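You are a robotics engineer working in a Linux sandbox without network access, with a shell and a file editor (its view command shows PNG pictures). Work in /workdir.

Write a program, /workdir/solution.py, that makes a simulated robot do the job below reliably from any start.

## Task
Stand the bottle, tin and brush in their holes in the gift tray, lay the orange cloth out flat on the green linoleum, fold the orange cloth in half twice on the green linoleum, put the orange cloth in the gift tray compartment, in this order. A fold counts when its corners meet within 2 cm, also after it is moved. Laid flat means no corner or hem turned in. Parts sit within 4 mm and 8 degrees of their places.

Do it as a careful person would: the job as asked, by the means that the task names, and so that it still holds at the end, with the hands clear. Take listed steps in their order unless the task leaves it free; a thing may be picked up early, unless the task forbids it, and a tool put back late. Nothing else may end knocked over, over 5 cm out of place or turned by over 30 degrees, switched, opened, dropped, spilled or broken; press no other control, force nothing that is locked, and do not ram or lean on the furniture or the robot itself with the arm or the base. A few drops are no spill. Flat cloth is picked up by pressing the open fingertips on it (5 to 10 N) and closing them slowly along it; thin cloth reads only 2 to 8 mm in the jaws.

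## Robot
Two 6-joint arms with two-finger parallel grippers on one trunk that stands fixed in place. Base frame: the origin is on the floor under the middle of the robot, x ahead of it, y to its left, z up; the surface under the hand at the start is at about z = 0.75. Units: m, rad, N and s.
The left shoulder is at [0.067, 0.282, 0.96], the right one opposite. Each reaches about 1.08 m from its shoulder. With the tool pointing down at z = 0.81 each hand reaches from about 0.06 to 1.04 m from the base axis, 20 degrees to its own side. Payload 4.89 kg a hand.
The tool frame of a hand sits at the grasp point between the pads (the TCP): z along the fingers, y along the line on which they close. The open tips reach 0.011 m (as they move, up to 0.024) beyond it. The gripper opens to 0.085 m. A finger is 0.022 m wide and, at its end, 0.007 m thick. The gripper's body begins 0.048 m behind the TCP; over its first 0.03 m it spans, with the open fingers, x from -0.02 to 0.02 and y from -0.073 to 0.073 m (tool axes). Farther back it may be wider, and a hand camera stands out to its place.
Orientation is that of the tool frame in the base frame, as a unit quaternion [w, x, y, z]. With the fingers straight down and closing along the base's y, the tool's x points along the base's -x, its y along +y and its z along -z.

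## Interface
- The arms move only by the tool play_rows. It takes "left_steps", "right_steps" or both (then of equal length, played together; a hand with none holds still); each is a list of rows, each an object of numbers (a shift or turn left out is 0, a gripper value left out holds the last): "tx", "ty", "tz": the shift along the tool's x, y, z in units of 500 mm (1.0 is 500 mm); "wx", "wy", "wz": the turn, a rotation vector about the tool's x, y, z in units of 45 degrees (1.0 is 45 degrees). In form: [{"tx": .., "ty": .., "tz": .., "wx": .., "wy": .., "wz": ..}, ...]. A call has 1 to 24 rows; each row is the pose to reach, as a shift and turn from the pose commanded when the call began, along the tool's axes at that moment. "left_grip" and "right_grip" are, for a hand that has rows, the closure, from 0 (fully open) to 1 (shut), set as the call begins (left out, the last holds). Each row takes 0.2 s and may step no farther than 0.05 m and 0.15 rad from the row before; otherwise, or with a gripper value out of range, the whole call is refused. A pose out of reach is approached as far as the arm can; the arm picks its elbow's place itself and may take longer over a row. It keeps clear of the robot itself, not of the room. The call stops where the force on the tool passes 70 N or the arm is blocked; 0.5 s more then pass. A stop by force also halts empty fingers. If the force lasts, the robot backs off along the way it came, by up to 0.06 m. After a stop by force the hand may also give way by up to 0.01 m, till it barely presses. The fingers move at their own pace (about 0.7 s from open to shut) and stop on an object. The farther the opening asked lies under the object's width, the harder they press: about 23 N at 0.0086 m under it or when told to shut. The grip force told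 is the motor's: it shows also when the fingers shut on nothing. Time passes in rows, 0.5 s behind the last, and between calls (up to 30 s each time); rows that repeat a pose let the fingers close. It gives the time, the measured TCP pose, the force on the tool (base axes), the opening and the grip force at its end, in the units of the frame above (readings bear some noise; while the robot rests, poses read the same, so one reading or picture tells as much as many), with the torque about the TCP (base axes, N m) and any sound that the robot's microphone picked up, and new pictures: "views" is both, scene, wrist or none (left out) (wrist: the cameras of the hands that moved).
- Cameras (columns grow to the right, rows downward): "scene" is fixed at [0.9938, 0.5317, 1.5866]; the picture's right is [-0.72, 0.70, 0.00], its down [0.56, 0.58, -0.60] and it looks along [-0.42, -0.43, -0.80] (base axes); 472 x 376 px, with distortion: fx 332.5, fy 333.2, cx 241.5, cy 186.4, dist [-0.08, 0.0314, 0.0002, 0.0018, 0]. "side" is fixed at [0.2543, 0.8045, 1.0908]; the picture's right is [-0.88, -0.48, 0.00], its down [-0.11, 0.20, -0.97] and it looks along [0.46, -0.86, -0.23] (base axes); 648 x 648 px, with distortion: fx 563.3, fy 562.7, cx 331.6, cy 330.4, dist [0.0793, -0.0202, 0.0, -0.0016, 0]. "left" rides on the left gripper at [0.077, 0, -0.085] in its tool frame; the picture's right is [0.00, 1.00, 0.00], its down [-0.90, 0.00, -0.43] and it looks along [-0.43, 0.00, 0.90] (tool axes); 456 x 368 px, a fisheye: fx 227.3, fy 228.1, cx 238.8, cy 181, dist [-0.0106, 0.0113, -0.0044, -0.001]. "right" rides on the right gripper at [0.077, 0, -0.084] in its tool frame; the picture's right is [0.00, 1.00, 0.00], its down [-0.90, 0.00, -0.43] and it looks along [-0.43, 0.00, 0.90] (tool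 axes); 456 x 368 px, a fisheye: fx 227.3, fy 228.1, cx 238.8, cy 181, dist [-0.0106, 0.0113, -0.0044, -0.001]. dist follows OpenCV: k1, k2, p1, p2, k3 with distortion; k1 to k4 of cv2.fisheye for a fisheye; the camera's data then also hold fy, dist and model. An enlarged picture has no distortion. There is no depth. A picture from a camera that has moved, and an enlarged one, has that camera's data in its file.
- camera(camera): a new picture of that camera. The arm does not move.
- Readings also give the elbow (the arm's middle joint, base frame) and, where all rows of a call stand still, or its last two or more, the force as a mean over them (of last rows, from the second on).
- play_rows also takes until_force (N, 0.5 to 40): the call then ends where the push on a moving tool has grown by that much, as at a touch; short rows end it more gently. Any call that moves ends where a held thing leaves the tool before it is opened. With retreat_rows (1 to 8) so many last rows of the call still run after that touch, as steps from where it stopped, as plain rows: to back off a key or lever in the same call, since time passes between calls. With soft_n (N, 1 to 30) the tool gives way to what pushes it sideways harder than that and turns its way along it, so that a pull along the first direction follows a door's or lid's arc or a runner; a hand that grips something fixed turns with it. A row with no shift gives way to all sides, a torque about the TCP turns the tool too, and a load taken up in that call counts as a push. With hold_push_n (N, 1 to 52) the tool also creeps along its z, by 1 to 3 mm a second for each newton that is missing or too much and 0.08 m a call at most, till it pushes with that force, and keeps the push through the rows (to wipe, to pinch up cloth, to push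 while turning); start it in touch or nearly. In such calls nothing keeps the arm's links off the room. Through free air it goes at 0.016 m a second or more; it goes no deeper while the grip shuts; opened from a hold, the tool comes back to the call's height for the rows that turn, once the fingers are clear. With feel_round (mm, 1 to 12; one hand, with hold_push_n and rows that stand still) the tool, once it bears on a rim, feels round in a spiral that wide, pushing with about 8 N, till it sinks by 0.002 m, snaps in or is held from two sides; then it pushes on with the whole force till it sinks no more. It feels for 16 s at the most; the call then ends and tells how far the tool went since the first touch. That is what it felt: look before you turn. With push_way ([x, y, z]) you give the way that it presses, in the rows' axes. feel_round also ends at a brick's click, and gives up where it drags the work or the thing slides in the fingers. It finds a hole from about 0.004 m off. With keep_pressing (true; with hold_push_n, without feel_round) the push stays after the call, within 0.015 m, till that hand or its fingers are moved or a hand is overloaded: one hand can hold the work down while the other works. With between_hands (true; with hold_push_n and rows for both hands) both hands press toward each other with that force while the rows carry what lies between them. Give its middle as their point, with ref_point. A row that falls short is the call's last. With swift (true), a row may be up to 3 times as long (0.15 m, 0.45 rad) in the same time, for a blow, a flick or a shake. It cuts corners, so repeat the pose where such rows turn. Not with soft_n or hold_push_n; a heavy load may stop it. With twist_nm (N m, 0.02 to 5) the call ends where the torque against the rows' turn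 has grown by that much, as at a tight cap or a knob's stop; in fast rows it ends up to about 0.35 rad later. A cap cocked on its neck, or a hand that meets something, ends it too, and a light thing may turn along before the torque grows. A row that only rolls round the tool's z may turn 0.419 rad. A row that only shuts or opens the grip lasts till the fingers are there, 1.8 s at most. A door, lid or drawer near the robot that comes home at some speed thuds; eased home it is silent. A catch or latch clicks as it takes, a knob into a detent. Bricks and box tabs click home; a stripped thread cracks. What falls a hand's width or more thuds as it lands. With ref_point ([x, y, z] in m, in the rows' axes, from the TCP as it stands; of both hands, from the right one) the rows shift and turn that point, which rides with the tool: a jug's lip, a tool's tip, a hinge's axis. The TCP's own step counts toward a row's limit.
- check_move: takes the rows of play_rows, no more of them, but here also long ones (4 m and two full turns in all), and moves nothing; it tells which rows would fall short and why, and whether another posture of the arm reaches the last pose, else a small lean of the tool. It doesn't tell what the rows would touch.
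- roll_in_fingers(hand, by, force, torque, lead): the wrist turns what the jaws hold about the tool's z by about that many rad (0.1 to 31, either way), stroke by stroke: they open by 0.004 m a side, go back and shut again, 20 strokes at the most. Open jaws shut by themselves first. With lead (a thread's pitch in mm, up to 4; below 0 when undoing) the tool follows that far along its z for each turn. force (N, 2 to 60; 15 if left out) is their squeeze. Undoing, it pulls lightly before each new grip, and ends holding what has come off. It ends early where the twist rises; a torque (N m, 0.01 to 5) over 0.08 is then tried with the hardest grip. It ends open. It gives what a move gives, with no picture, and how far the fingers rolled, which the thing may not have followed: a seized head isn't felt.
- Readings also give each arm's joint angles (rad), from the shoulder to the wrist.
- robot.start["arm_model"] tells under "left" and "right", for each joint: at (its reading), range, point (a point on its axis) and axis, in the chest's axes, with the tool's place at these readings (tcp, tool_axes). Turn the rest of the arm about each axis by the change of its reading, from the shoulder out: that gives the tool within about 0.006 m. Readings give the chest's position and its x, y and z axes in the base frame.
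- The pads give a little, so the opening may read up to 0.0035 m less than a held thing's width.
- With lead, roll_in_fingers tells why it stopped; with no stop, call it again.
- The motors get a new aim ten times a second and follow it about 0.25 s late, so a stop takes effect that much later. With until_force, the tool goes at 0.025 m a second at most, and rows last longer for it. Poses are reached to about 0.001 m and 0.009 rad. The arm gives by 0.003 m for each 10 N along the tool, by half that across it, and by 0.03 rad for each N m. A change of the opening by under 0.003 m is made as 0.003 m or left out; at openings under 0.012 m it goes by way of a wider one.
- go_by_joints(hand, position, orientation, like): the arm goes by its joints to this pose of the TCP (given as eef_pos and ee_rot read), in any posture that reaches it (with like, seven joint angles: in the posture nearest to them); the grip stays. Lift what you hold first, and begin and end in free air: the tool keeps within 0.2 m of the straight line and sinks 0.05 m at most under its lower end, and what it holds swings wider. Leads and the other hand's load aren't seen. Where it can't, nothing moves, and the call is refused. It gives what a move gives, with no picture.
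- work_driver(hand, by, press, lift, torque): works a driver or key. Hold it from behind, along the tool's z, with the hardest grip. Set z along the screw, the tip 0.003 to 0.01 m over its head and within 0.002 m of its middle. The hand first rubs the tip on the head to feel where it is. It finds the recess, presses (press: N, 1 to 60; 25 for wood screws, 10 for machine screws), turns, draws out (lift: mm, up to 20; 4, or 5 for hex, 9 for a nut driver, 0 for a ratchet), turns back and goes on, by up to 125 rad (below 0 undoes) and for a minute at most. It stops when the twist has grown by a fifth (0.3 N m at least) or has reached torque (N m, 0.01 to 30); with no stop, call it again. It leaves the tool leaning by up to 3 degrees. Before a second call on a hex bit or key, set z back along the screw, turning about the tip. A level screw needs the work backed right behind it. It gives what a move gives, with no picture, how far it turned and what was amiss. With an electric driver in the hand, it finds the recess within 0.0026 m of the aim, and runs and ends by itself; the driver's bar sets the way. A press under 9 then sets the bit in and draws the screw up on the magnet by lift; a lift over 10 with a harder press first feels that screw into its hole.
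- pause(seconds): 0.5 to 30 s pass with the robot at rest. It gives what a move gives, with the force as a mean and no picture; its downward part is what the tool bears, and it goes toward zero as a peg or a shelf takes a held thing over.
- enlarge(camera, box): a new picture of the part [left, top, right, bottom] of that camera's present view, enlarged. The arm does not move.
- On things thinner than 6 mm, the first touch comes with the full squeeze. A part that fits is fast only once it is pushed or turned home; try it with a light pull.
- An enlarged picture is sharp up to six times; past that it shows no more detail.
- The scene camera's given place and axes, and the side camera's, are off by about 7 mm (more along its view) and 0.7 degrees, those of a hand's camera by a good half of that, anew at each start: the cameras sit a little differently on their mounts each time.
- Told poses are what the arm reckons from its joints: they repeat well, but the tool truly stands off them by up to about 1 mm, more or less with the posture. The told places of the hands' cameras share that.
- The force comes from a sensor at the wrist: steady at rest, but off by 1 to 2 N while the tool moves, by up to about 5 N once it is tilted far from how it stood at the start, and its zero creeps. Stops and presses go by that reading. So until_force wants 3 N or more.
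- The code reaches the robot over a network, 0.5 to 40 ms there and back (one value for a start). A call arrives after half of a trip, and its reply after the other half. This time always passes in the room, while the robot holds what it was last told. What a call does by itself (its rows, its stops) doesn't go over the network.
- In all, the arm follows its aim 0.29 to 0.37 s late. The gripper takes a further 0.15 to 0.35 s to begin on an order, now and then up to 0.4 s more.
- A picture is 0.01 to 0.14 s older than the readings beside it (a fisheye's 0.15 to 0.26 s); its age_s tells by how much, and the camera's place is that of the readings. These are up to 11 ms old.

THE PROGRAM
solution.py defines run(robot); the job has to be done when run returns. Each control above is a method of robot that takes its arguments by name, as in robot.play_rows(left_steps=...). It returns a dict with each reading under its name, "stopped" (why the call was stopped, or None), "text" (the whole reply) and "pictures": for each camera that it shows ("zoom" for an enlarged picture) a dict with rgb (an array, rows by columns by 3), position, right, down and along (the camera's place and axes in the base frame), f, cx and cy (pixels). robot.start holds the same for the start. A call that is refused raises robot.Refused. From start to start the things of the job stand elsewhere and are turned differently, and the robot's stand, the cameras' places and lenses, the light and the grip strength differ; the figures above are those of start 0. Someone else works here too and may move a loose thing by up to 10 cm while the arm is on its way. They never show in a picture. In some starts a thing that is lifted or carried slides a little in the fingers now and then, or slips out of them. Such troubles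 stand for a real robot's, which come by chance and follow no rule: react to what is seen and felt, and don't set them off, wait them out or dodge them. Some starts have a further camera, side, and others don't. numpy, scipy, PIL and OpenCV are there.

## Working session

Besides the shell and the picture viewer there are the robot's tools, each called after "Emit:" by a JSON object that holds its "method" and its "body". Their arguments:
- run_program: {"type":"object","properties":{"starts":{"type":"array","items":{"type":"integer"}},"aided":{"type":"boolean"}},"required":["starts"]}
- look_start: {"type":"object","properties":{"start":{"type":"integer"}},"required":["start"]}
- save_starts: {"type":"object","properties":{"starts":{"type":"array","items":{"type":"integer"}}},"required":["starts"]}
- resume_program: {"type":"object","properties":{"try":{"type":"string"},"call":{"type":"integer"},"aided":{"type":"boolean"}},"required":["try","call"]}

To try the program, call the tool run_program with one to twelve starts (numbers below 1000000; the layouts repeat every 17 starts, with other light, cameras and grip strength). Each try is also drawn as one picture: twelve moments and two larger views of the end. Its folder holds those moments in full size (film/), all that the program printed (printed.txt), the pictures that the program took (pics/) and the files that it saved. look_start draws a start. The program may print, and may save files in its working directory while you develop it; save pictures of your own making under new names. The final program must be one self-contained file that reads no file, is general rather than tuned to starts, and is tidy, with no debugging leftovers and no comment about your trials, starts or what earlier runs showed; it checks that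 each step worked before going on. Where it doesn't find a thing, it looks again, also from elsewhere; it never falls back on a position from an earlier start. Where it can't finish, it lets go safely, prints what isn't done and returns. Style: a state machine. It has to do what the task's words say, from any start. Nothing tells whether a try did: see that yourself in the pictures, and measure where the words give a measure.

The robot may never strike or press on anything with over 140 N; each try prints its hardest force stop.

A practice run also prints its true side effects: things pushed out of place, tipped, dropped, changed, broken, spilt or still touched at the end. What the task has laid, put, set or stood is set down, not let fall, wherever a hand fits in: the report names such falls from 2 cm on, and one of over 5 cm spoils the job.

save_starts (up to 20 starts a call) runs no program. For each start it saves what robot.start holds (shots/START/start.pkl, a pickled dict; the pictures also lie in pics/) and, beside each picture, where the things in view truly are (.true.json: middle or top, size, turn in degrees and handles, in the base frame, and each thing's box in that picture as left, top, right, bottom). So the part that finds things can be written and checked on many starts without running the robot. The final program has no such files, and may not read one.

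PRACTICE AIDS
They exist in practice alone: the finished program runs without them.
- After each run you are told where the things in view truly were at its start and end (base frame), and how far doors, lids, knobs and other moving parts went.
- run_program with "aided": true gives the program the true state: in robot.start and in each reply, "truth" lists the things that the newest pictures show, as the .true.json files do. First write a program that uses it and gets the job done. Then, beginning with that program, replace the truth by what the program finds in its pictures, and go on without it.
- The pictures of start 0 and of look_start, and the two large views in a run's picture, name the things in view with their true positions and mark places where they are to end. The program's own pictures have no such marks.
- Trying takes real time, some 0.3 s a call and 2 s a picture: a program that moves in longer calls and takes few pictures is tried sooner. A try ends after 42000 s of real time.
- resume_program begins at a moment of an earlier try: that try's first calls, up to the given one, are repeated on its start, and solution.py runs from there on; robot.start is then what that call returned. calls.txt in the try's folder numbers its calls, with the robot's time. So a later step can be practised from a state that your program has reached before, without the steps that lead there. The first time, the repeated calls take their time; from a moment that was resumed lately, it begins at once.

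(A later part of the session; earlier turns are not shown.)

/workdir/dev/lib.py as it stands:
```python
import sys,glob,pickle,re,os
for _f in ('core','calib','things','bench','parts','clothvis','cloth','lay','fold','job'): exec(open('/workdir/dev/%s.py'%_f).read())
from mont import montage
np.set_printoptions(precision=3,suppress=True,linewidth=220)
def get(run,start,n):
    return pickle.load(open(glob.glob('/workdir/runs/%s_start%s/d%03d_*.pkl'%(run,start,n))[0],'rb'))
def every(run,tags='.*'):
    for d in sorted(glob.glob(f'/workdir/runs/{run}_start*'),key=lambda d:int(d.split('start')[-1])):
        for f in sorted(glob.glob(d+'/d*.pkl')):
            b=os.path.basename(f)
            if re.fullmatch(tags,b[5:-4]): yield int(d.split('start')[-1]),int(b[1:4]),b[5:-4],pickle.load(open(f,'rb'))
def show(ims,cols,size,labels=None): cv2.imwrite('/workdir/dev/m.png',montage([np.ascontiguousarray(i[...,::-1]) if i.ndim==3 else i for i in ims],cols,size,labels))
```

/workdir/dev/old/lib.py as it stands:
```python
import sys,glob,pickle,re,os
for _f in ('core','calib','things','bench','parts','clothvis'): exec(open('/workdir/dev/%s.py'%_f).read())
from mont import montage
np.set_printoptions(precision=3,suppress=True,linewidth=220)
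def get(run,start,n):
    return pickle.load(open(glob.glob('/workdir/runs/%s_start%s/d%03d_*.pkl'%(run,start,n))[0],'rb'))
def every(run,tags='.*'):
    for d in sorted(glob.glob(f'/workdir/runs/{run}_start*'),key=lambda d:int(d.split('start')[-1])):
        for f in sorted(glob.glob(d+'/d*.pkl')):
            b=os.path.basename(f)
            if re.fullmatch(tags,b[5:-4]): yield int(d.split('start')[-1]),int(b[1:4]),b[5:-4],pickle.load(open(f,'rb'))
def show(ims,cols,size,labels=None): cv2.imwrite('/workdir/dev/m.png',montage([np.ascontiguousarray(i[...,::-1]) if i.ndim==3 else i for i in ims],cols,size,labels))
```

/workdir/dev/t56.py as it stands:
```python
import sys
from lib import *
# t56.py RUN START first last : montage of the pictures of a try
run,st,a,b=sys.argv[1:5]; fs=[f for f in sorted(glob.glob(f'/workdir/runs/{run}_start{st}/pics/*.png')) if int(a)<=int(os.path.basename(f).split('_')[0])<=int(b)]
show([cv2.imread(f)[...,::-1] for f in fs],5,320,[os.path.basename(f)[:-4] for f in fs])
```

```bash
cd /workdir/dev; cat fold.py
```

```text
# ---------------------------------------------------------------- folding the cloth and putting it away

OVERHANG, DIP, SPLAY = 0.026, 0.35, 1.2
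SLACK = 0.007  # Cloth that lies loose is this much shorter than cloth that is drawn out.
CREEP = 0.003  # A fold draws its upper layer back by this much as it settles.
LANDING_DIPS = (0.65, 0.8, 0.98)
HALF_DIAGONAL = DIAGONAL / 4  # Of the cloth folded twice.


def scooping(hand):
    """How a hand comes in from the side, along the table's edge."""
    return facing(way(-SIDE[hand] * SPLAY), DIP, -SIDE[hand])


def flip(hand, start, end, dip):
    """The way of a hand's finger tips through a fold; it turns over with its corner and lands at this dip."""
    halfway = leaned(tool(SIDE[hand] * np.pi / 2), (0, -SIDE[hand]), 1.1)
    landed = facing(way(np.pi + SIDE[hand] * SPLAY), dip, SIDE[hand])
    turns = Slerp([0, 0.5, 1], Rotation.from_matrix([scooping(hand), halfway, landed]))
    arc = ((0, 0), (0.1, 0.25), (0.25, 0.58), (0.5, 0.82), (0.75, 0.62), (0.9, 0.3), (1, 0))
    radius = norm(end - start) / 2
    return [(at(start + (end - start) * t, TABLE + 0.016 + 0.004 * t + rise * radius), turns(t).as_matrix())
            for t, rise in arc]


def swept(path):
    """The room that the shut gripper takes up along such a way, and as it is drawn out at the end."""
    tips, rot = path[-1]
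    path = path + [(tips - at(unit(rot[:2, 2]), 0) * 0.036, rot)]
    return np.vstack([placed(gripper_balls(0.015), *by_tips(*leg)) for leg in path])


class Folder:
    """Takes the cloth by its faces where it is slid over the table's edge, which leaves no pleats in it."""

    def __init__(self, cloth):
        self.cloth, self.bench, self.arms = cloth, cloth.bench, cloth.arms
        self.open_way = None

    def needed_room(self):
        """The room beside the cloth's place that laying out and folding take up, as balls."""
        points, _ = rim((CLOTH / 2, CLOTH / 2), self.cloth.place, 0.02)
        start = np.array([self.bench.edge - 0.014, self.cloth.place[1] - CLOTH / 2 + 0.022])
        balls = swept(flip("right", start, start + AHEAD * (CLOTH - 0.02), LANDING_DIPS[-1])) + (0, 0, 0, 0.008)
        over_hems = np.c_[points, np.tile((TABLE + 0.12, 0.1), (len(points), 1))]
        return np.vstack([over_hems, balls[balls[:, 2] < TABLE + 0.15]])

    def _to_edge(self, sheet, side):
        """Slides the cloth until the side from this corner to the one before it overhangs the table's edge evenly.

        Gives the view of it there, and its length from each hand's corner to the far end.
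        """
        edge, y, quad = self.bench.edge, self.cloth.place[1], np.roll(sheet.quad, -side, 0)
        lengths = dict.fromkeys(HANDS, CLOTH)
        for _ in range(6):
            for hand, near, far in (("right", 0, 1), ("left", 3, 2)):
                if quad[near, 0] > edge + 0.004:
                    if norm(quad[near] - quad[far]) < lengths[hand] - 0.026:
                        raise Trouble("the cloth has buckled")
                    lengths[hand] = norm(quad[near] - quad[far]) + SLACK
                quad[near] = quad[far] + unit(quad[near] - quad[far]) * lengths[hand]
            if np.abs(edge - quad[[0, 3], 0] - OVERHANG).max() < 0.004 and abs(quad[:, 1].mean() - y) < 0.015:
                return sheet, lengths
            turn = wrap(np.pi / 2 - heading(quad[3] - quad[0]))
            goal = np.array([edge + np.mean(list(lengths.values())) / 2 - OVERHANG + 0.04 * (abs(turn) > 0.3), y])
            if norm(quad[3] - quad[0]) > 0.75 * CLOTH:
                self.cloth.haul(quad.mean(0), goal, turn)
            else:
                lead = 0.07 * (abs(turn) < 0.3 and goal[0] < quad[:, 0].mean())
                self.cloth.glide(quad.mean(0) - lead * way(-turn), goal - lead * AHEAD, turn)
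            area, sheet = sheet.area, self.cloth.view("left", goal, 0.18)
            if abs(sheet.area / area - 1) > 0.15:
                raise Trouble("the cloth has not slid as a whole")
            quad = sheet.quad.copy()
        raise Trouble("the cloth does not come to lie at the table's edge")

    def _under(self, rots, tips, opening, **step):
        """The poses with the tip of each hand's lower finger at its point."""
        for hand, rot in rots.items():
            upward = rot[:, 1] * np.sign(rot[2, 1])
            step[hand] = (tips[hand] - rot[:, 2] * tip_reach(opening) + upward * opening / 2, rot)
        return step

    def _scoop_ends(self, places):
        """Comes in from both sides under the overhanging hem and takes its ends by their faces."""
        rots = {h: scooping(h) for h in HANDS}

        def under(back, out, z, opening, **step):
            x = self.bench.edge - 0.011 * np.sin(SPLAY) - out
            tips = {h: np.array([x, places[h], TABLE + z]) - at(unit(rots[h][:2, 2]), 0) * back for h in HANDS}
            return self._under(rots, tips, opening, **step)

        self.bench.travel(0.058, **under(0.05, 0.003, 0.06, 0.058))
        self.bench.move(under(0.05, 0.003, -0.028, 0.058))
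        self.bench.move(under(0, 0.003, -0.028, 0.058, step=0.02))
        self.cloth.holding = list(HANDS)
        self.arms.go(under(0, 0.004, -0.004, 0.016, step=0.005), opening=0.016)
        self.arms.go(under(0, 0.004, 0, 0), rest=2, opening=0)
        self.cloth.check_hold()

    def _flips(self, starts, ends):
        """The stops of both hands through a fold, landing as flat as there is room."""
        paths = [max((flip(h, starts[h], ends[h], dip) for dip in LANDING_DIPS),
                     key=lambda path: min(0.008, clearance(swept(path), self.bench.things))) for h in HANDS]
        return [dict(zip(HANDS, legs)) for legs in zip(*paths)]

    def _drift(self, hand, corner):
        """How far the corner that a hand is making for has been dragged."""
        out = np.array([1, SIDE[hand]])
        try:
            sheet = self.cloth.read(self.bench.eyes.wide(hand), corner - 0.02 * out, 0.06)
        except NotSeen:
            return np.zeros(2)
        return np.clip(sheet.corner_near(corner, out) - corner, -0.035, 0.02)

    def fold(self, sheet, side):
        """Lays the corners of one side, from this corner to the one before it, on those of the opposite side."""
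        arms, edge = self.arms, self.bench.edge
        sheet, lengths = self._to_edge(sheet, side)
        far = dict(left=sheet.quad[2], right=sheet.quad[1])
        brink = sheet.line[np.abs(sheet.line[:, 0] - edge - 0.014) < 0.008, 1]
        hems = {h: brink[np.abs(brink - far[h][1]) < 0.03] for h in HANDS}
        if min(map(len, hems.values())) < 5:
            raise Trouble("the cloth does not hang squarely over the table's edge")
        hems = {h: np.median(ys) for h, ys in hems.items()}
        self._scoop_ends({h: hems[h] - SIDE[h] * 0.022 for h in HANDS})
        starts, ends = {h: arms.tips(h)[:2] - (0, SIDE[h] * 0.001) for h in HANDS}, {}
        for hand, start in starts.items():
            axis = unit(far[hand] - (edge + 0.014, hems[hand]))
            ends[hand] = start + axis * (2 * (far[hand] - start) @ axis - lengths[hand] + CREEP)
        self.cloth.carry(*self._flips(starts, ends)[:5], step=0.025)
        ends = {h: ends[h] + self._drift(h, far[h]) for h in HANDS}
        stretch = max(0, norm(ends["left"] - ends["right"]) - norm(starts["left"] - starts["right"]))
        ends = {h: ends[h] - (0, SIDE[h] * stretch / 2) for h in HANDS}
        self.cloth.carry(*self._flips(starts, ends)[5:], step=0.025)
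        self.cloth.release({h: -0.036 * unit(arms.rot(h)[:2, 2]) for h in HANDS})
        self.cloth.seen_at = (far["left"] + far["right"]) / 2 - AHEAD * CLOTH / 4
        self.open_way = np.pi / 4

    def corner_to_edge(self, sheet):
        """Slides the folded cloth until its four loose corners point over the table's edge; gives its pose there."""
        y = max(0.05, self.bench.lino[1] + 0.05)
        for _ in range(4):
            middle = sheet.quad.mean(0)
            aim = self.open_way + np.mean([wrap(heading(xy - middle) - self.open_way, np.pi / 2) for xy in sheet.quad])
            turn, self.open_way = wrap(np.pi - aim), np.pi
            if abs(turn) < 0.12:
                goal = np.array([self.bench.edge + HALF_DIAGONAL - 0.047, y])
                self.cloth.glide(middle, goal, turn, 0.05)
                return Pose(goal, np.pi / 4)
            goal = np.array([self.bench.edge + HALF_DIAGONAL + 0.012, y])
            self.cloth.glide(middle, goal, turn * 1.03, 0.05)
            sheet = self.cloth.view("left", goal, 0.14)
            if not sheet.is_folded(CLOTH / 2, CLOTH / 2):
                raise Trouble("the folded cloth has not slid as a whole")
        raise Trouble("the folded cloth does not turn")

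    def scoop_corner(self, y):
        """Takes the overhanging corner by its faces with the right hand. The lower finger draws outward as it lifts
        the corner, whose drooping tip would otherwise catch on the pad and curl."""
        rots = dict(right=facing(AHEAD, DIP, 1))
        under = lambda out, z, opening, **step: self._under(
            rots, dict(right=np.array([self.bench.edge - out, y, TABLE + z])), opening, **step)
        self.bench.travel(FULL_OPENING, **under(0.044, 0.07, 0.06), **self.cloth.idle("right"))
        self.bench.move(under(0.054, -0.038, 0.06), under(0.005, -0.038, 0.06, step=0.02))
        self.cloth.holding = ["right"]
        self.arms.grip(["right"], 0.06)
        self.bench.move(under(0.013, -0.026, 0.06), under(0.018, -0.012, 0.06), step=0.008)
        for opening, z in ((0.04, -0.003), (0.02, 0.001), (0, 0.004)):
            self.arms.go(under(0.018, z, opening), rest=2, opening=opening)
        self.cloth.check_hold()

    def way_in(self, things, depth=0.026):
        """The roomiest way of laying the cloth, held at this depth by a corner, along a diagonal of the compartment:
        the room, the way from that corner inward, the hand's orientation and the path of its finger tips."""
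        tray, length, ways = things["tray"], 2 * HALF_DIAGONAL - depth, []
        around = {name: pose for name, pose in things.items() if name not in ("tray", "stack")}
        slope = ((length + 0.02, length + 0.04), (length - 0.02, length - 0.005), (length * 0.4, length * 0.5),
                 (0, 0.016))
        for inward in way(tray.yaw + np.pi / 4 + np.arange(4) * np.pi / 2).T:
            end = tray.world(COMPARTMENT[0]) + inward * (0.008 - HALF_DIAGONAL + depth)
            path = [at(end + inward * ahead, TRAY_FLOOR + z) for ahead, z in slope]
            for dip in (0.88, 1.05, 1.2) * bool(-1.5 < heading(inward) < 2):
                rot = facing(inward, dip, 1)
                room = min(self.bench.room("right", *by_tips(point, rot), 0.015, around)
                           for point in (*path, path[-1] + at(-depth * inward, 0.016)))
                ways.append((min(room, 0.012) + 0.002 * inward[0] - 0.01 * dip, len(ways), room, inward, rot, path))
        return max(ways)[2:]

    def lay_in(self):
        """Hangs the folded cloth from its corner and lays it down in the compartment."""
        arms = self.arms
        _, inward, rot, path = self.way_in(self.bench.things)
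        start, level = arms.tips("right"), facing(AHEAD, 0.88, 1)
        legs = ((start + UP * 0.02, arms.rot("right")), (start + (0.05, 0, 0.11), level),
                (at(start + (0.12, 0, 0), path[0][2]), level), (path[0], rot))
        self.cloth.carry(*[dict(right=leg) for leg in legs], step=0.03, rest=3)
        self.cloth.carry(*[dict(right=(point, rot)) for point in path[1:]], step=0.025)
        self.cloth.release(dict(right=-0.029 * inward), 0.016)
        self.cloth.seen_at = self.bench.things["tray"].world(COMPARTMENT[0])
```

View /workdir/runs/047_start138/film.png

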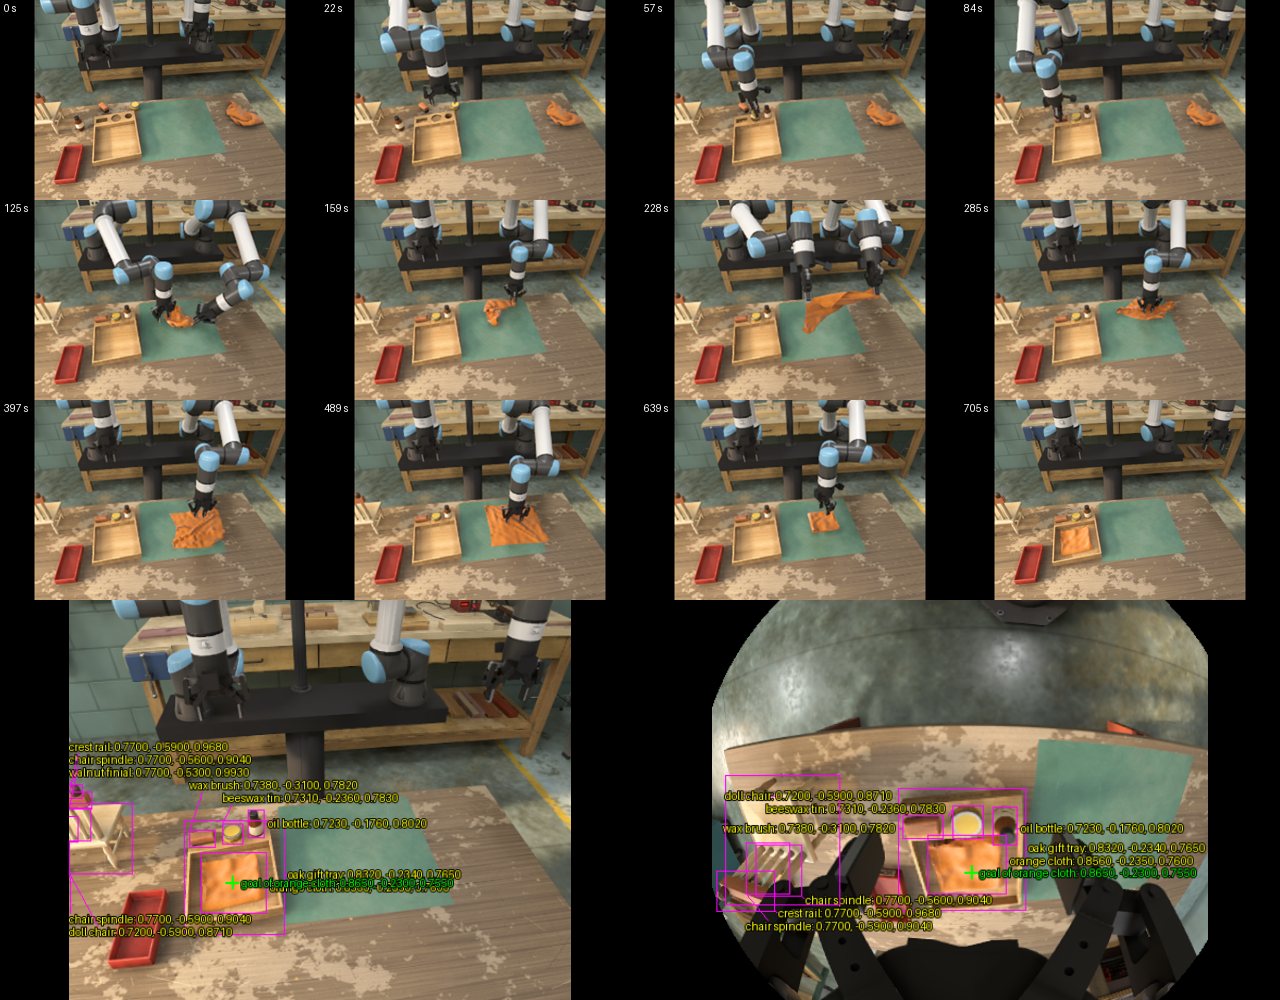

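```bash
cd /workdir/dev; export PYTHONPATH=$PYTHONPATH:/workdir/dev:/workdir; python3 t56.py 047 138 387 490; cp m.png m1.png; python3 t56.py 047 138 89 387; cp m.png m2.png
```

```text
(no output)
```

View /workdir/dev/m1.png

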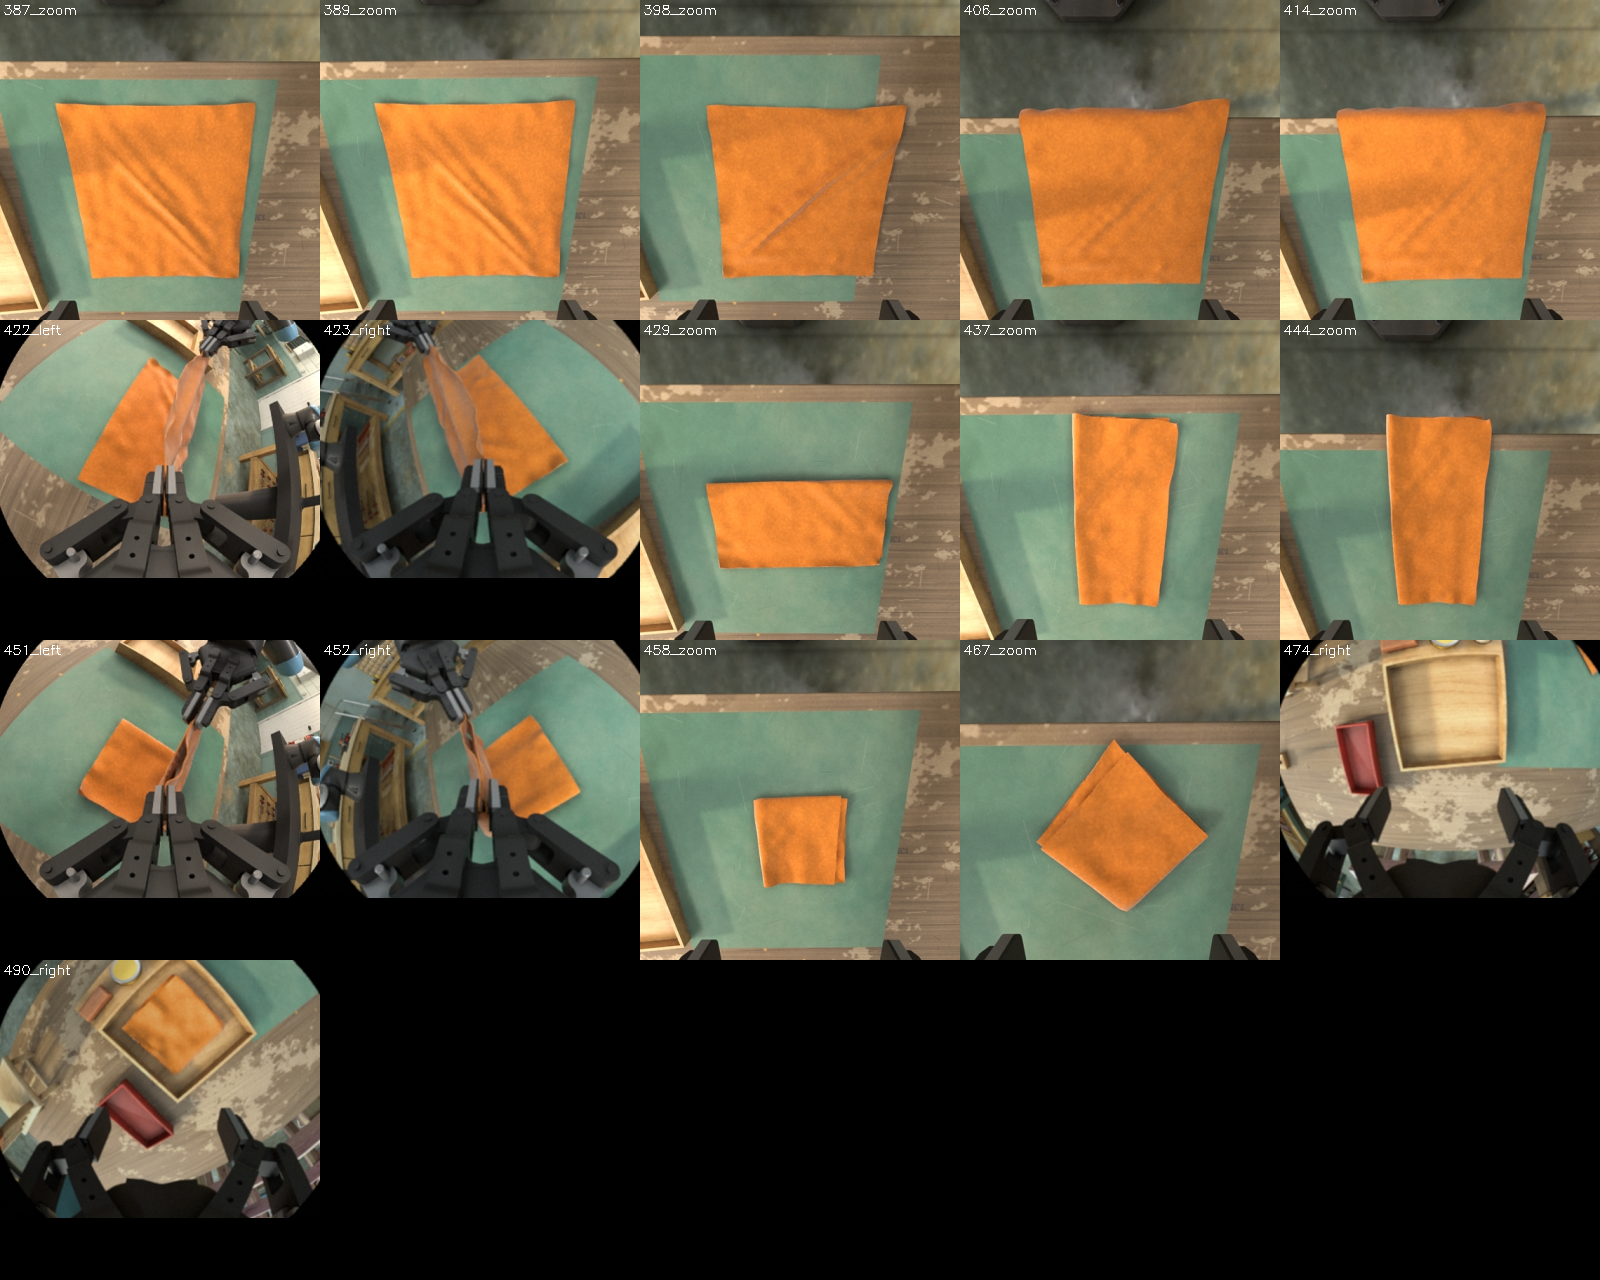

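View /workdir/dev/m2.png

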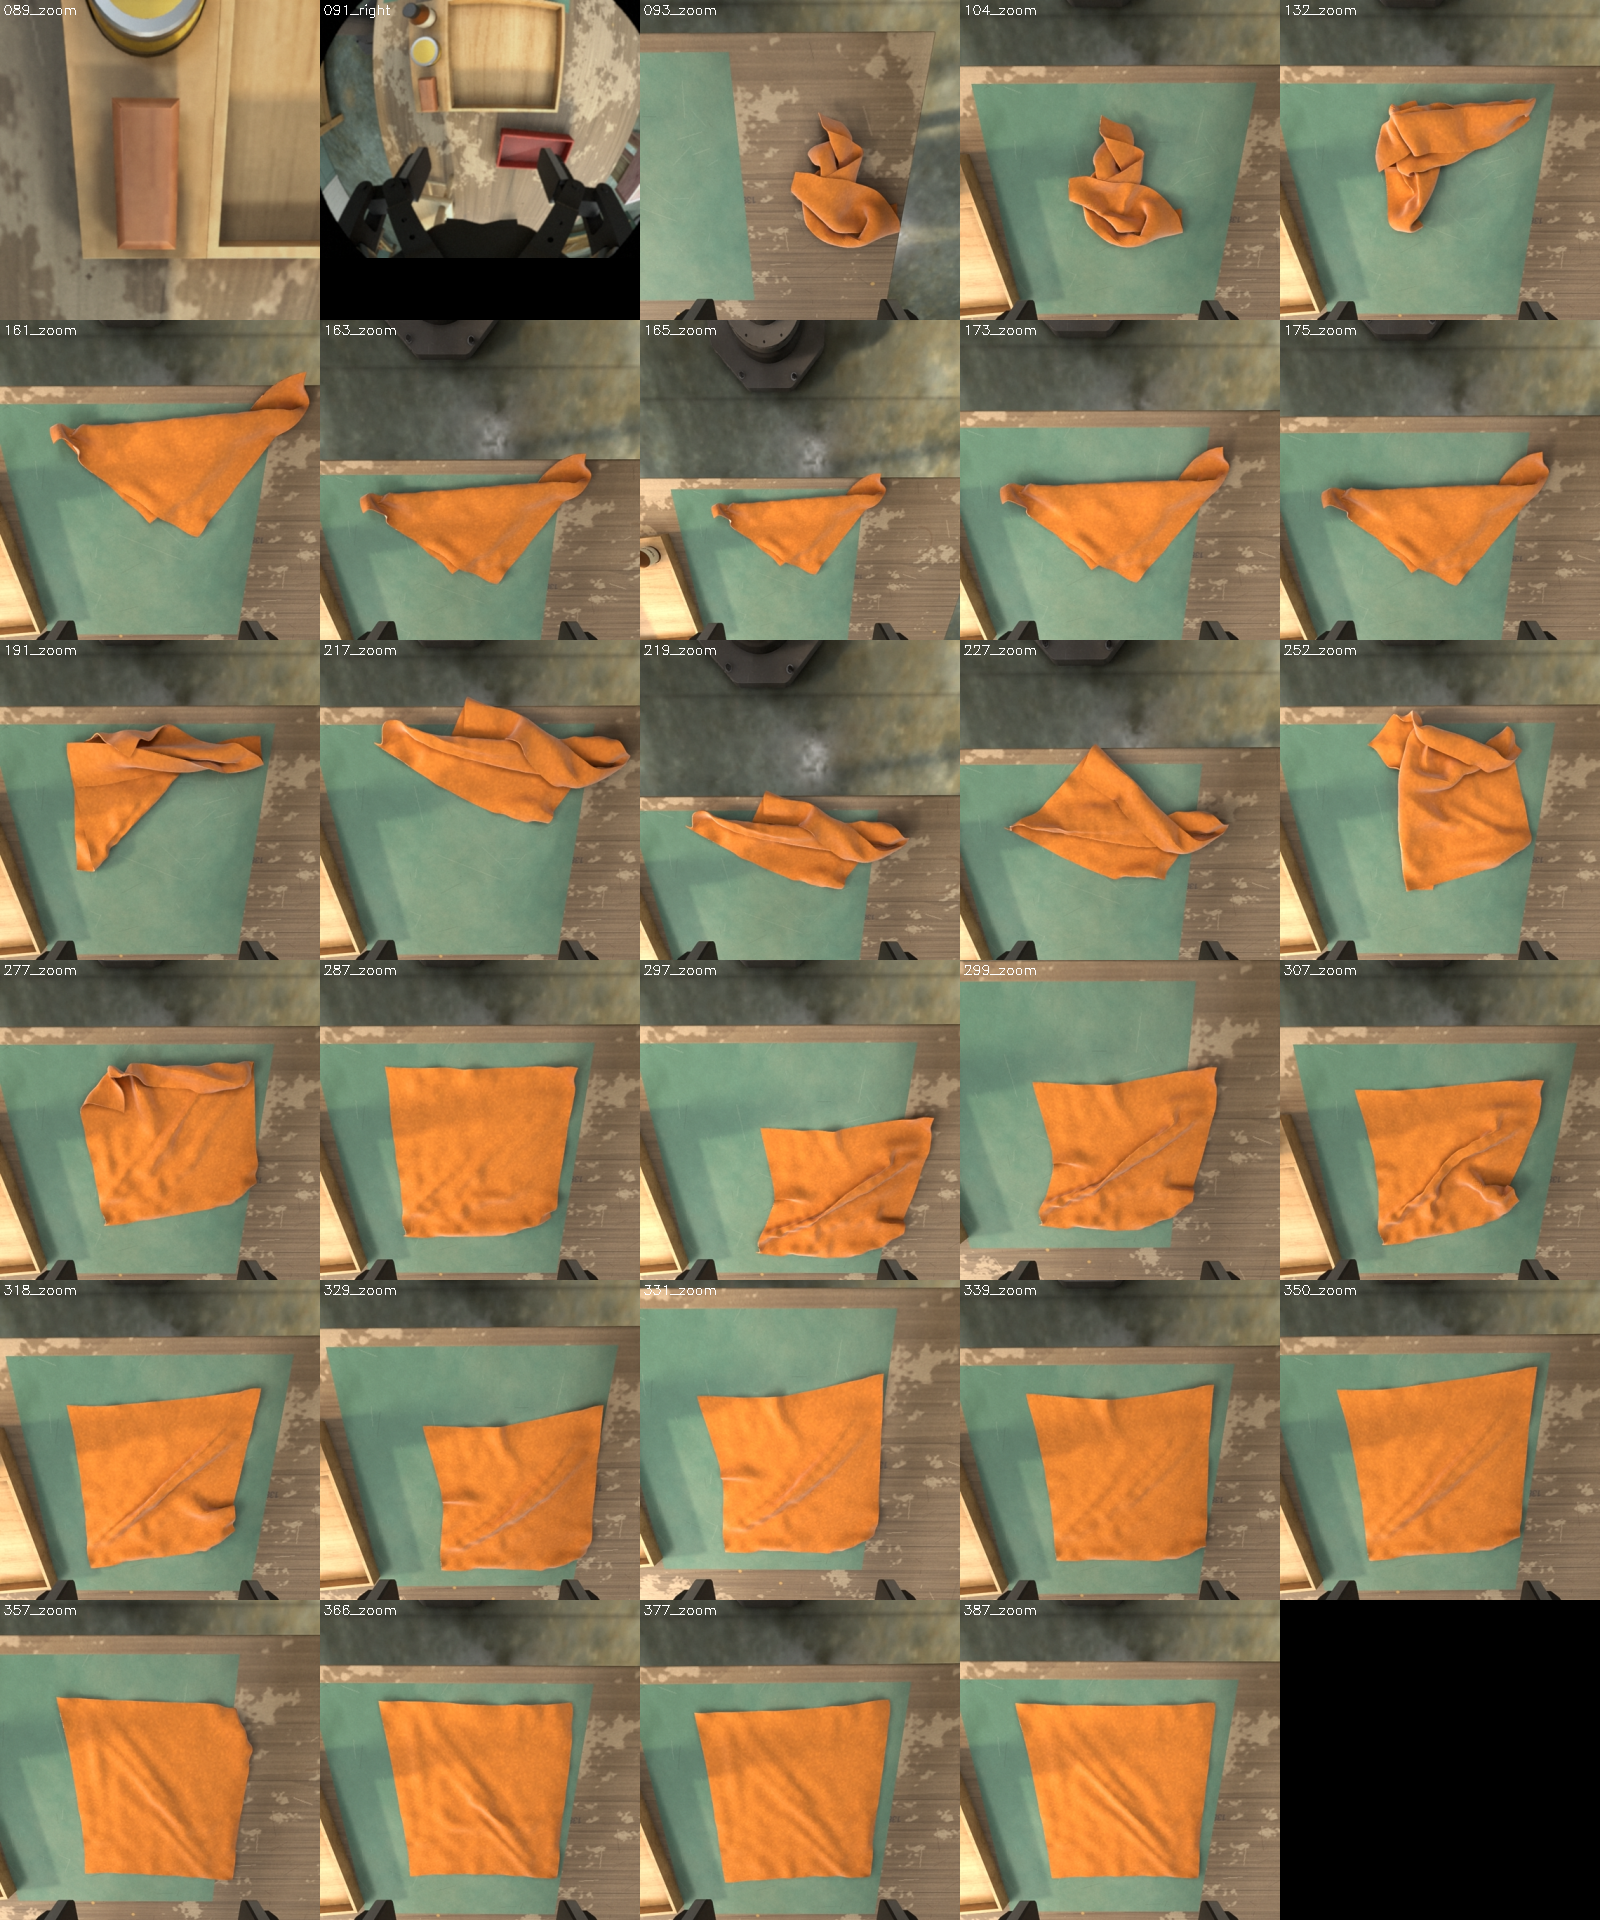

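```bash
cd /workdir/dev; cat xres.py; echo ------; cat spy.py; echo -----; cat xs2.py; echo ----; cat xrun.py; echo ---; cat lib.py
```

```text
def resumed(robot):
    if 'arm_model' not in robot.start: robot.start['arm_model']=_ARM
    robot.start.setdefault('chest position',[0,0,0.96])
    robot.start['pictures']={h:robot.camera(camera=h)['pictures'][h] for h in HANDS}
_mm=lambda v:'('+','.join('%d'%round(x*1000) for x in v)+')'
------

import pickle, traceback
np.set_printoptions(precision=3,suppress=True,linewidth=200)
_n=[0]; _log=open('log.txt','w')
def keep(tag,**d):
    _n[0]+=1; pickle.dump(d,open('d%03d_%s.pkl'%(_n[0],tag),'wb'))
def log(*a): _log.write(' '.join(map(str,a))+'\n'); _log.flush()
_N={'tray':'oak gift tray','bottle':'oil bottle','tin':'beeswax tin','brush':'wax brush','scrap':'scrap tray','chair':'doll chair'}
_mm=lambda v:'('+','.join('%d'%round(x*1000) for x in v)+')'
class Spy:
    def __init__(s,J):
        global fit_edges,locate,print
        s.J=J; s.B=B=J.bench; s.A=A=B.arms; s.TR={t['name']:t for t in J.robot.start.get('truth',[])}; s.tag='x'; s.calls=0; s.out=[]
        oc=A.call
        def call(name,**a):
            s.calls+=1; r=oc(name,**a)
            for t in r.get('truth') or []: s.TR[t['name']]=t
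            if name=='play_rows':
                hs=[h for h in HANDS if h+'_steps' in a]
                log('    c%d %.1f'%(s.calls,r['time']),len(a[hs[0]+'_steps']),{k:(round(v,2) if isinstance(v,float) else v) for k,v in a.items() if 'steps' not in k},*['%s %s F%s w%.1f'%(h[0],A.tips(h).round(4),A.force(h).round(1),A.opening(h)*1000) for h in hs],r.get('stopped') or '',r['text'].split('\n')[0][:200] if 'feel_round' in a else '')
                if 'until_force' in a and a['until_force']==3: s.side()
            return r
        A.call=call
        for f in('wide','close'):
            def w(*a,_f=getattr(B.eyes,f),_k=f):
                s.calls+=0; p=_f(*a); keep(s.tag+'_'+_k+a[0][0],pic=p,truth=list(s.TR.values()),args=a,lino=B.lino,state={h:(A.pos(h),A.rot(h),A.opening(h)) for h in HANDS}); return p
            setattr(B.eyes,f,w)
        fe,lo,pr=fit_edges,locate,print
        def err(n,p):
            t=s.TR.get(_N.get(n))
            return '%s %.0fdeg'%(_mm(p.xy-t['centre'][:2]),np.degrees(wrap(p.yaw-np.radians(t['yaw']),np.pi))) if t else p.xy
        def fit_edges(n,*a):
            p,q=fe(n,*a); log('   fit',n,'#%d %.2f'%(_n[0],q),err(n,p)); return p,q
        def locate(n,*a,**k):
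            p,q=lo(n,*a,**k); log('   loc',n,'#%d %.2f'%(_n[0],q),err(n,p)); return p,q
        def print(*a):
            import sys
            e=sys.exc_info()[1]
            if e is not None and not isinstance(e,Trouble): log(traceback.format_exc()); s.out.append('EXC')
            text=' '.join(map(str,a)); log('!',text,'#%d'%_n[0]); s.out.append('!'+text.split(': ',1)[-1][-50:])
        s.print=pr
        ov=J.cloth.view
        def view(*a,**k):
            sh=ov(*a,**k); log('V #%d'%_n[0],s.cloth(),'a%.3f'%(sh.area/CLOTH**2),'s'+_mm(sh.sides),'c'+_mm(sh.cuts),'b%.0f'%(sh.bulge*1000),'hid' if sh.hidden.any() else ''); return sh
        J.cloth.view=view
        s.trace(J,*[x.name.lower() for x in State][:-1]); s.trace(J.tray,'measure','_drag','turn_over','take_out','take','set_in','stands','slide')
        s.trace(J.spreader,'_draw_out','_lay_roughly','_lay_by_hem','_stretch','_comb'); s.trace(J.cloth,'glide','haul','let_go','_fetch')
        s.trace(J.folder,'fold','_scoop_ends','scoop_corner','lay_in')
        od=J.folder._drift
        def drift(h,xy):
            s.tag='drift'; r=od(h,xy); t=s.TR.get('orange cloth'); c=np.array(t['own_corners'] if t else [[0,0,0]]); c=c[c[:,2]<.78]
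            log('D #%d'%_n[0],h[0],_mm(r),'true',*[_mm(p[:2]-xy) for p in c if norm(p[:2]-xy)<.06]); return r
        J.folder._drift=drift
        on=J.cloth.nip
        def nip(holds,*a):
            on(holds,*a); t=s.TR.get('orange cloth')
            near=lambda xy:min((round(norm(np.array(c[:2])-xy)*1000),i) for i,c in enumerate(t['own_corners'])) if t else ''
            log('N',*['%s%s f%.1f %s w%.1f'%(h[0],_mm(x.xy),x.flaw,near(x.xy),A.opening(h)*1000) for h,x in holds.items()])
        J.cloth.nip=nip
    def cloth(s):
        t=s.TR.get('orange cloth')
        if not t: return ''
        c=np.array(t['own_corners']); d=np.linalg.norm(c[:,None]-c,axis=2); h=np.linalg.norm((c[:,None]-c)[...,:2],axis=2)
        pair=min((max(d[0,1],d[2,3]),max(h[0,1],h[2,3])),(max(d[0,3],d[1,2]),max(h[0,3],h[1,2])))
        return 'lo%.2f top%d z%s pair%s all%s'%(t['lies_open'],round((t['top_z']-.75)*1000),_mm(c[:,2]-.75),_mm(pair),_mm((d.max(),h.max())))
    def side(s):
        if 'side' in s.J.robot.start['pictures']:
            r=s.A.call('camera',camera='side'); keep(s.tag+'_side',pic=r['pictures']['side'],truth=r.get('truth'))
    def trace(s,obj,*names):
        for n in names:
            def w(*a,_f=getattr(obj,n),_k=n,**k):
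                log('>',_k,*[x if isinstance(x,str) else _mm(x) for x in a if isinstance(x,str) or isinstance(x,np.ndarray) and x.ndim==1],'#%d c%d t%.0f'%(_n[0],s.calls,s.A.last['time'])); s.tag=_k.strip('_').replace('_','')
                r=_f(*a,**k)
                if _k in('_scoop_ends','scoop_corner'): s.side()
                if _k in('stands',): log('=',r,{q:s.TR.get(_N[a[0]],{}).get(q) for q in('foot_top_z','tilt')})
                return r
            setattr(obj,n,w)
def run(robot):
    J=Job(robot); J.spy=S=Spy(J); k=int(abs(robot.start['left_eef_pos'][0])*1e4)
    variant(J,k)
    try: J.run()
    except Exception: log(traceback.format_exc()); S.out.append(traceback.format_exc()[-200:])
    log('END',S.A.last['time'],S.cloth()); S.print(' '.join(S.out)[-300:],S.cloth())
-----
from PIL import Image
_N={'tray':'oak gift tray','bottle':'oil bottle','tin':'beeswax tin','brush':'wax brush'}
class Lab:
    def __init__(s,robot):
        resumed(robot); s.J=J=Job(robot); s.A=J.bench.arms; s.B=B=J.bench; s.TR={}; s.robot=robot; s.n=0
        for cam in('scene','right','left'):
            for t in s.A.call('camera',camera=cam)['truth']: s.TR[t['name']]=t
        t=s.TR['green linoleum']; B.lino=np.array(t.get('top',t.get('centre'))[:2]); B.edge=B.lino[0]-0.209
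        for k,n in _N.items():
            t=s.TR[n]; B.things[k]=Pose(t['centre'],np.radians(t['yaw']),TABLE if k=='tray' else t['foot_top_z'][0])
        B.things['chair']=Pose(B.lino+(-0.07,-0.66),-np.pi/2)
    def see(s,tag,cams=('right',)):
        for cam in cams:
            r=s.A.call('camera',camera=cam)
            for t in r['truth']: s.TR[t['name']]=t
        c=np.array(s.TR['orange cloth']['own_corners']); d=np.linalg.norm(c[:,None]-c,axis=2); h=np.linalg.norm((c[:,None]-c)[...,:2],axis=2)
        rel=(c-s.A.tips('right'))@s.A.rot('right')
        print(tag,'z',_mm(c[:,2]-.75),'all',_mm((d.max(),h.max())),'w%.1f'%(s.A.opening('right')*1e3),*([_mm(x) for x in rel] if np.abs(rel).max()<.09 else [])); return c
    def shot(s,name,xy,z=.77,half=30,cam='scene'):
        p=s.robot.camera(camera=cam)['pictures'][cam]; uv=project(p,at(xy,z)); s.n+=1; H,W=p['rgb'].shape[:2]; uv=np.clip(uv,half,(W-half-1,H-half-1))
        Image.fromarray(s.robot.enlarge(camera=cam,box=[int(v) for v in(*(uv-half),*(uv+half))])['pictures']['zoom']['rgb']).save('s%d_%s.png'%(s.n,name))
def run(robot):
    L=Lab(robot); F,A,C=L.J.folder,L.A,L.J.cloth
    c=L.see('start',('scene','left','right')); print([_mm(x) for x in c],_mm([L.B.edge]))
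    og=A.go; k=[0]
    def go(*a,**kw):
        r=og(*a,**kw); k[0]+=1
        if k[0]>1: c=L.see('go%d'%k[0]) if k[0] in(3,4,6,10) else 0
        return r
    A.go=go
    F.scoop_corner(max(0.05,L.B.lino[1]+.05)); w=F.way_in(L.B.things); print('dip',np.arcsin(-w[2][2,2]).round(2),w[1].round(2)); F.lay_in()
----
_run=run
def run(robot):
    resumed(robot); _run(robot)
def variant(J,k):
    T,B,A=J.tray,J.bench,J.bench.arms
    T.filled=['bottle','tin']; T.bottomed.update(bottle=True,tin=True)
    J.make_room=lambda:State.DONE
    sv=J.survey
    def survey():
        r=sv(); T.find(); pose=T.measure('brush'); _,pitch,yaw,pos=T._fallen_grasp('brush',pose,STEEP)
        T._seize(Grasp('brush',0,.06,pitch),pos,tool(yaw,pitch)); B.move(dict(right=(pos+UP*.05,None)),step=.025)
        tr=B.things['tray']; rot=tool(tr.yaw,pitch); p=at(tr.world((-0.02,-TRAY_HALF[1]-0.03-0.016)),pos[2])
        B.move(dict(right=(p+UP*.05,rot)),step=.02); A.go(dict(right=(p-UP*.004,rot)),step=.005,until_force=4)
        A.grip(['right'],.066); T.grasp=None; B.lift_off(['right'],.06); B.things['brush']=Pose(p); return r
    J.survey=survey
---
import sys,glob,pickle,re,os
for _f in ('core','calib','things','bench','parts','clothvis','cloth','lay','fold','job'): exec(open('/workdir/dev/%s.py'%_f).read())
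from mont import montage
np.set_printoptions(precision=3,suppress=True,linewidth=220)
def get(run,start,n):
    return pickle.load(open(glob.glob('/workdir/runs/%s_start%s/d%03d_*.pkl'%(run,start,n))[0],'rb'))
def every(run,tags='.*'):
    for d in sorted(glob.glob(f'/workdir/runs/{run}_start*'),key=lambda d:int(d.split('start')[-1])):
        for f in sorted(glob.glob(d+'/d*.pkl')):
            b=os.path.basename(f)
            if re.fullmatch(tags,b[5:-4]): yield int(d.split('start')[-1]),int(b[1:4]),b[5:-4],pickle.load(open(f,'rb'))
def show(ims,cols,size,labels=None): cv2.imwrite('/workdir/dev/m.png',montage([np.ascontiguousarray(i[...,::-1]) if i.ndim==3 else i for i in ims],cols,size,labels))
```

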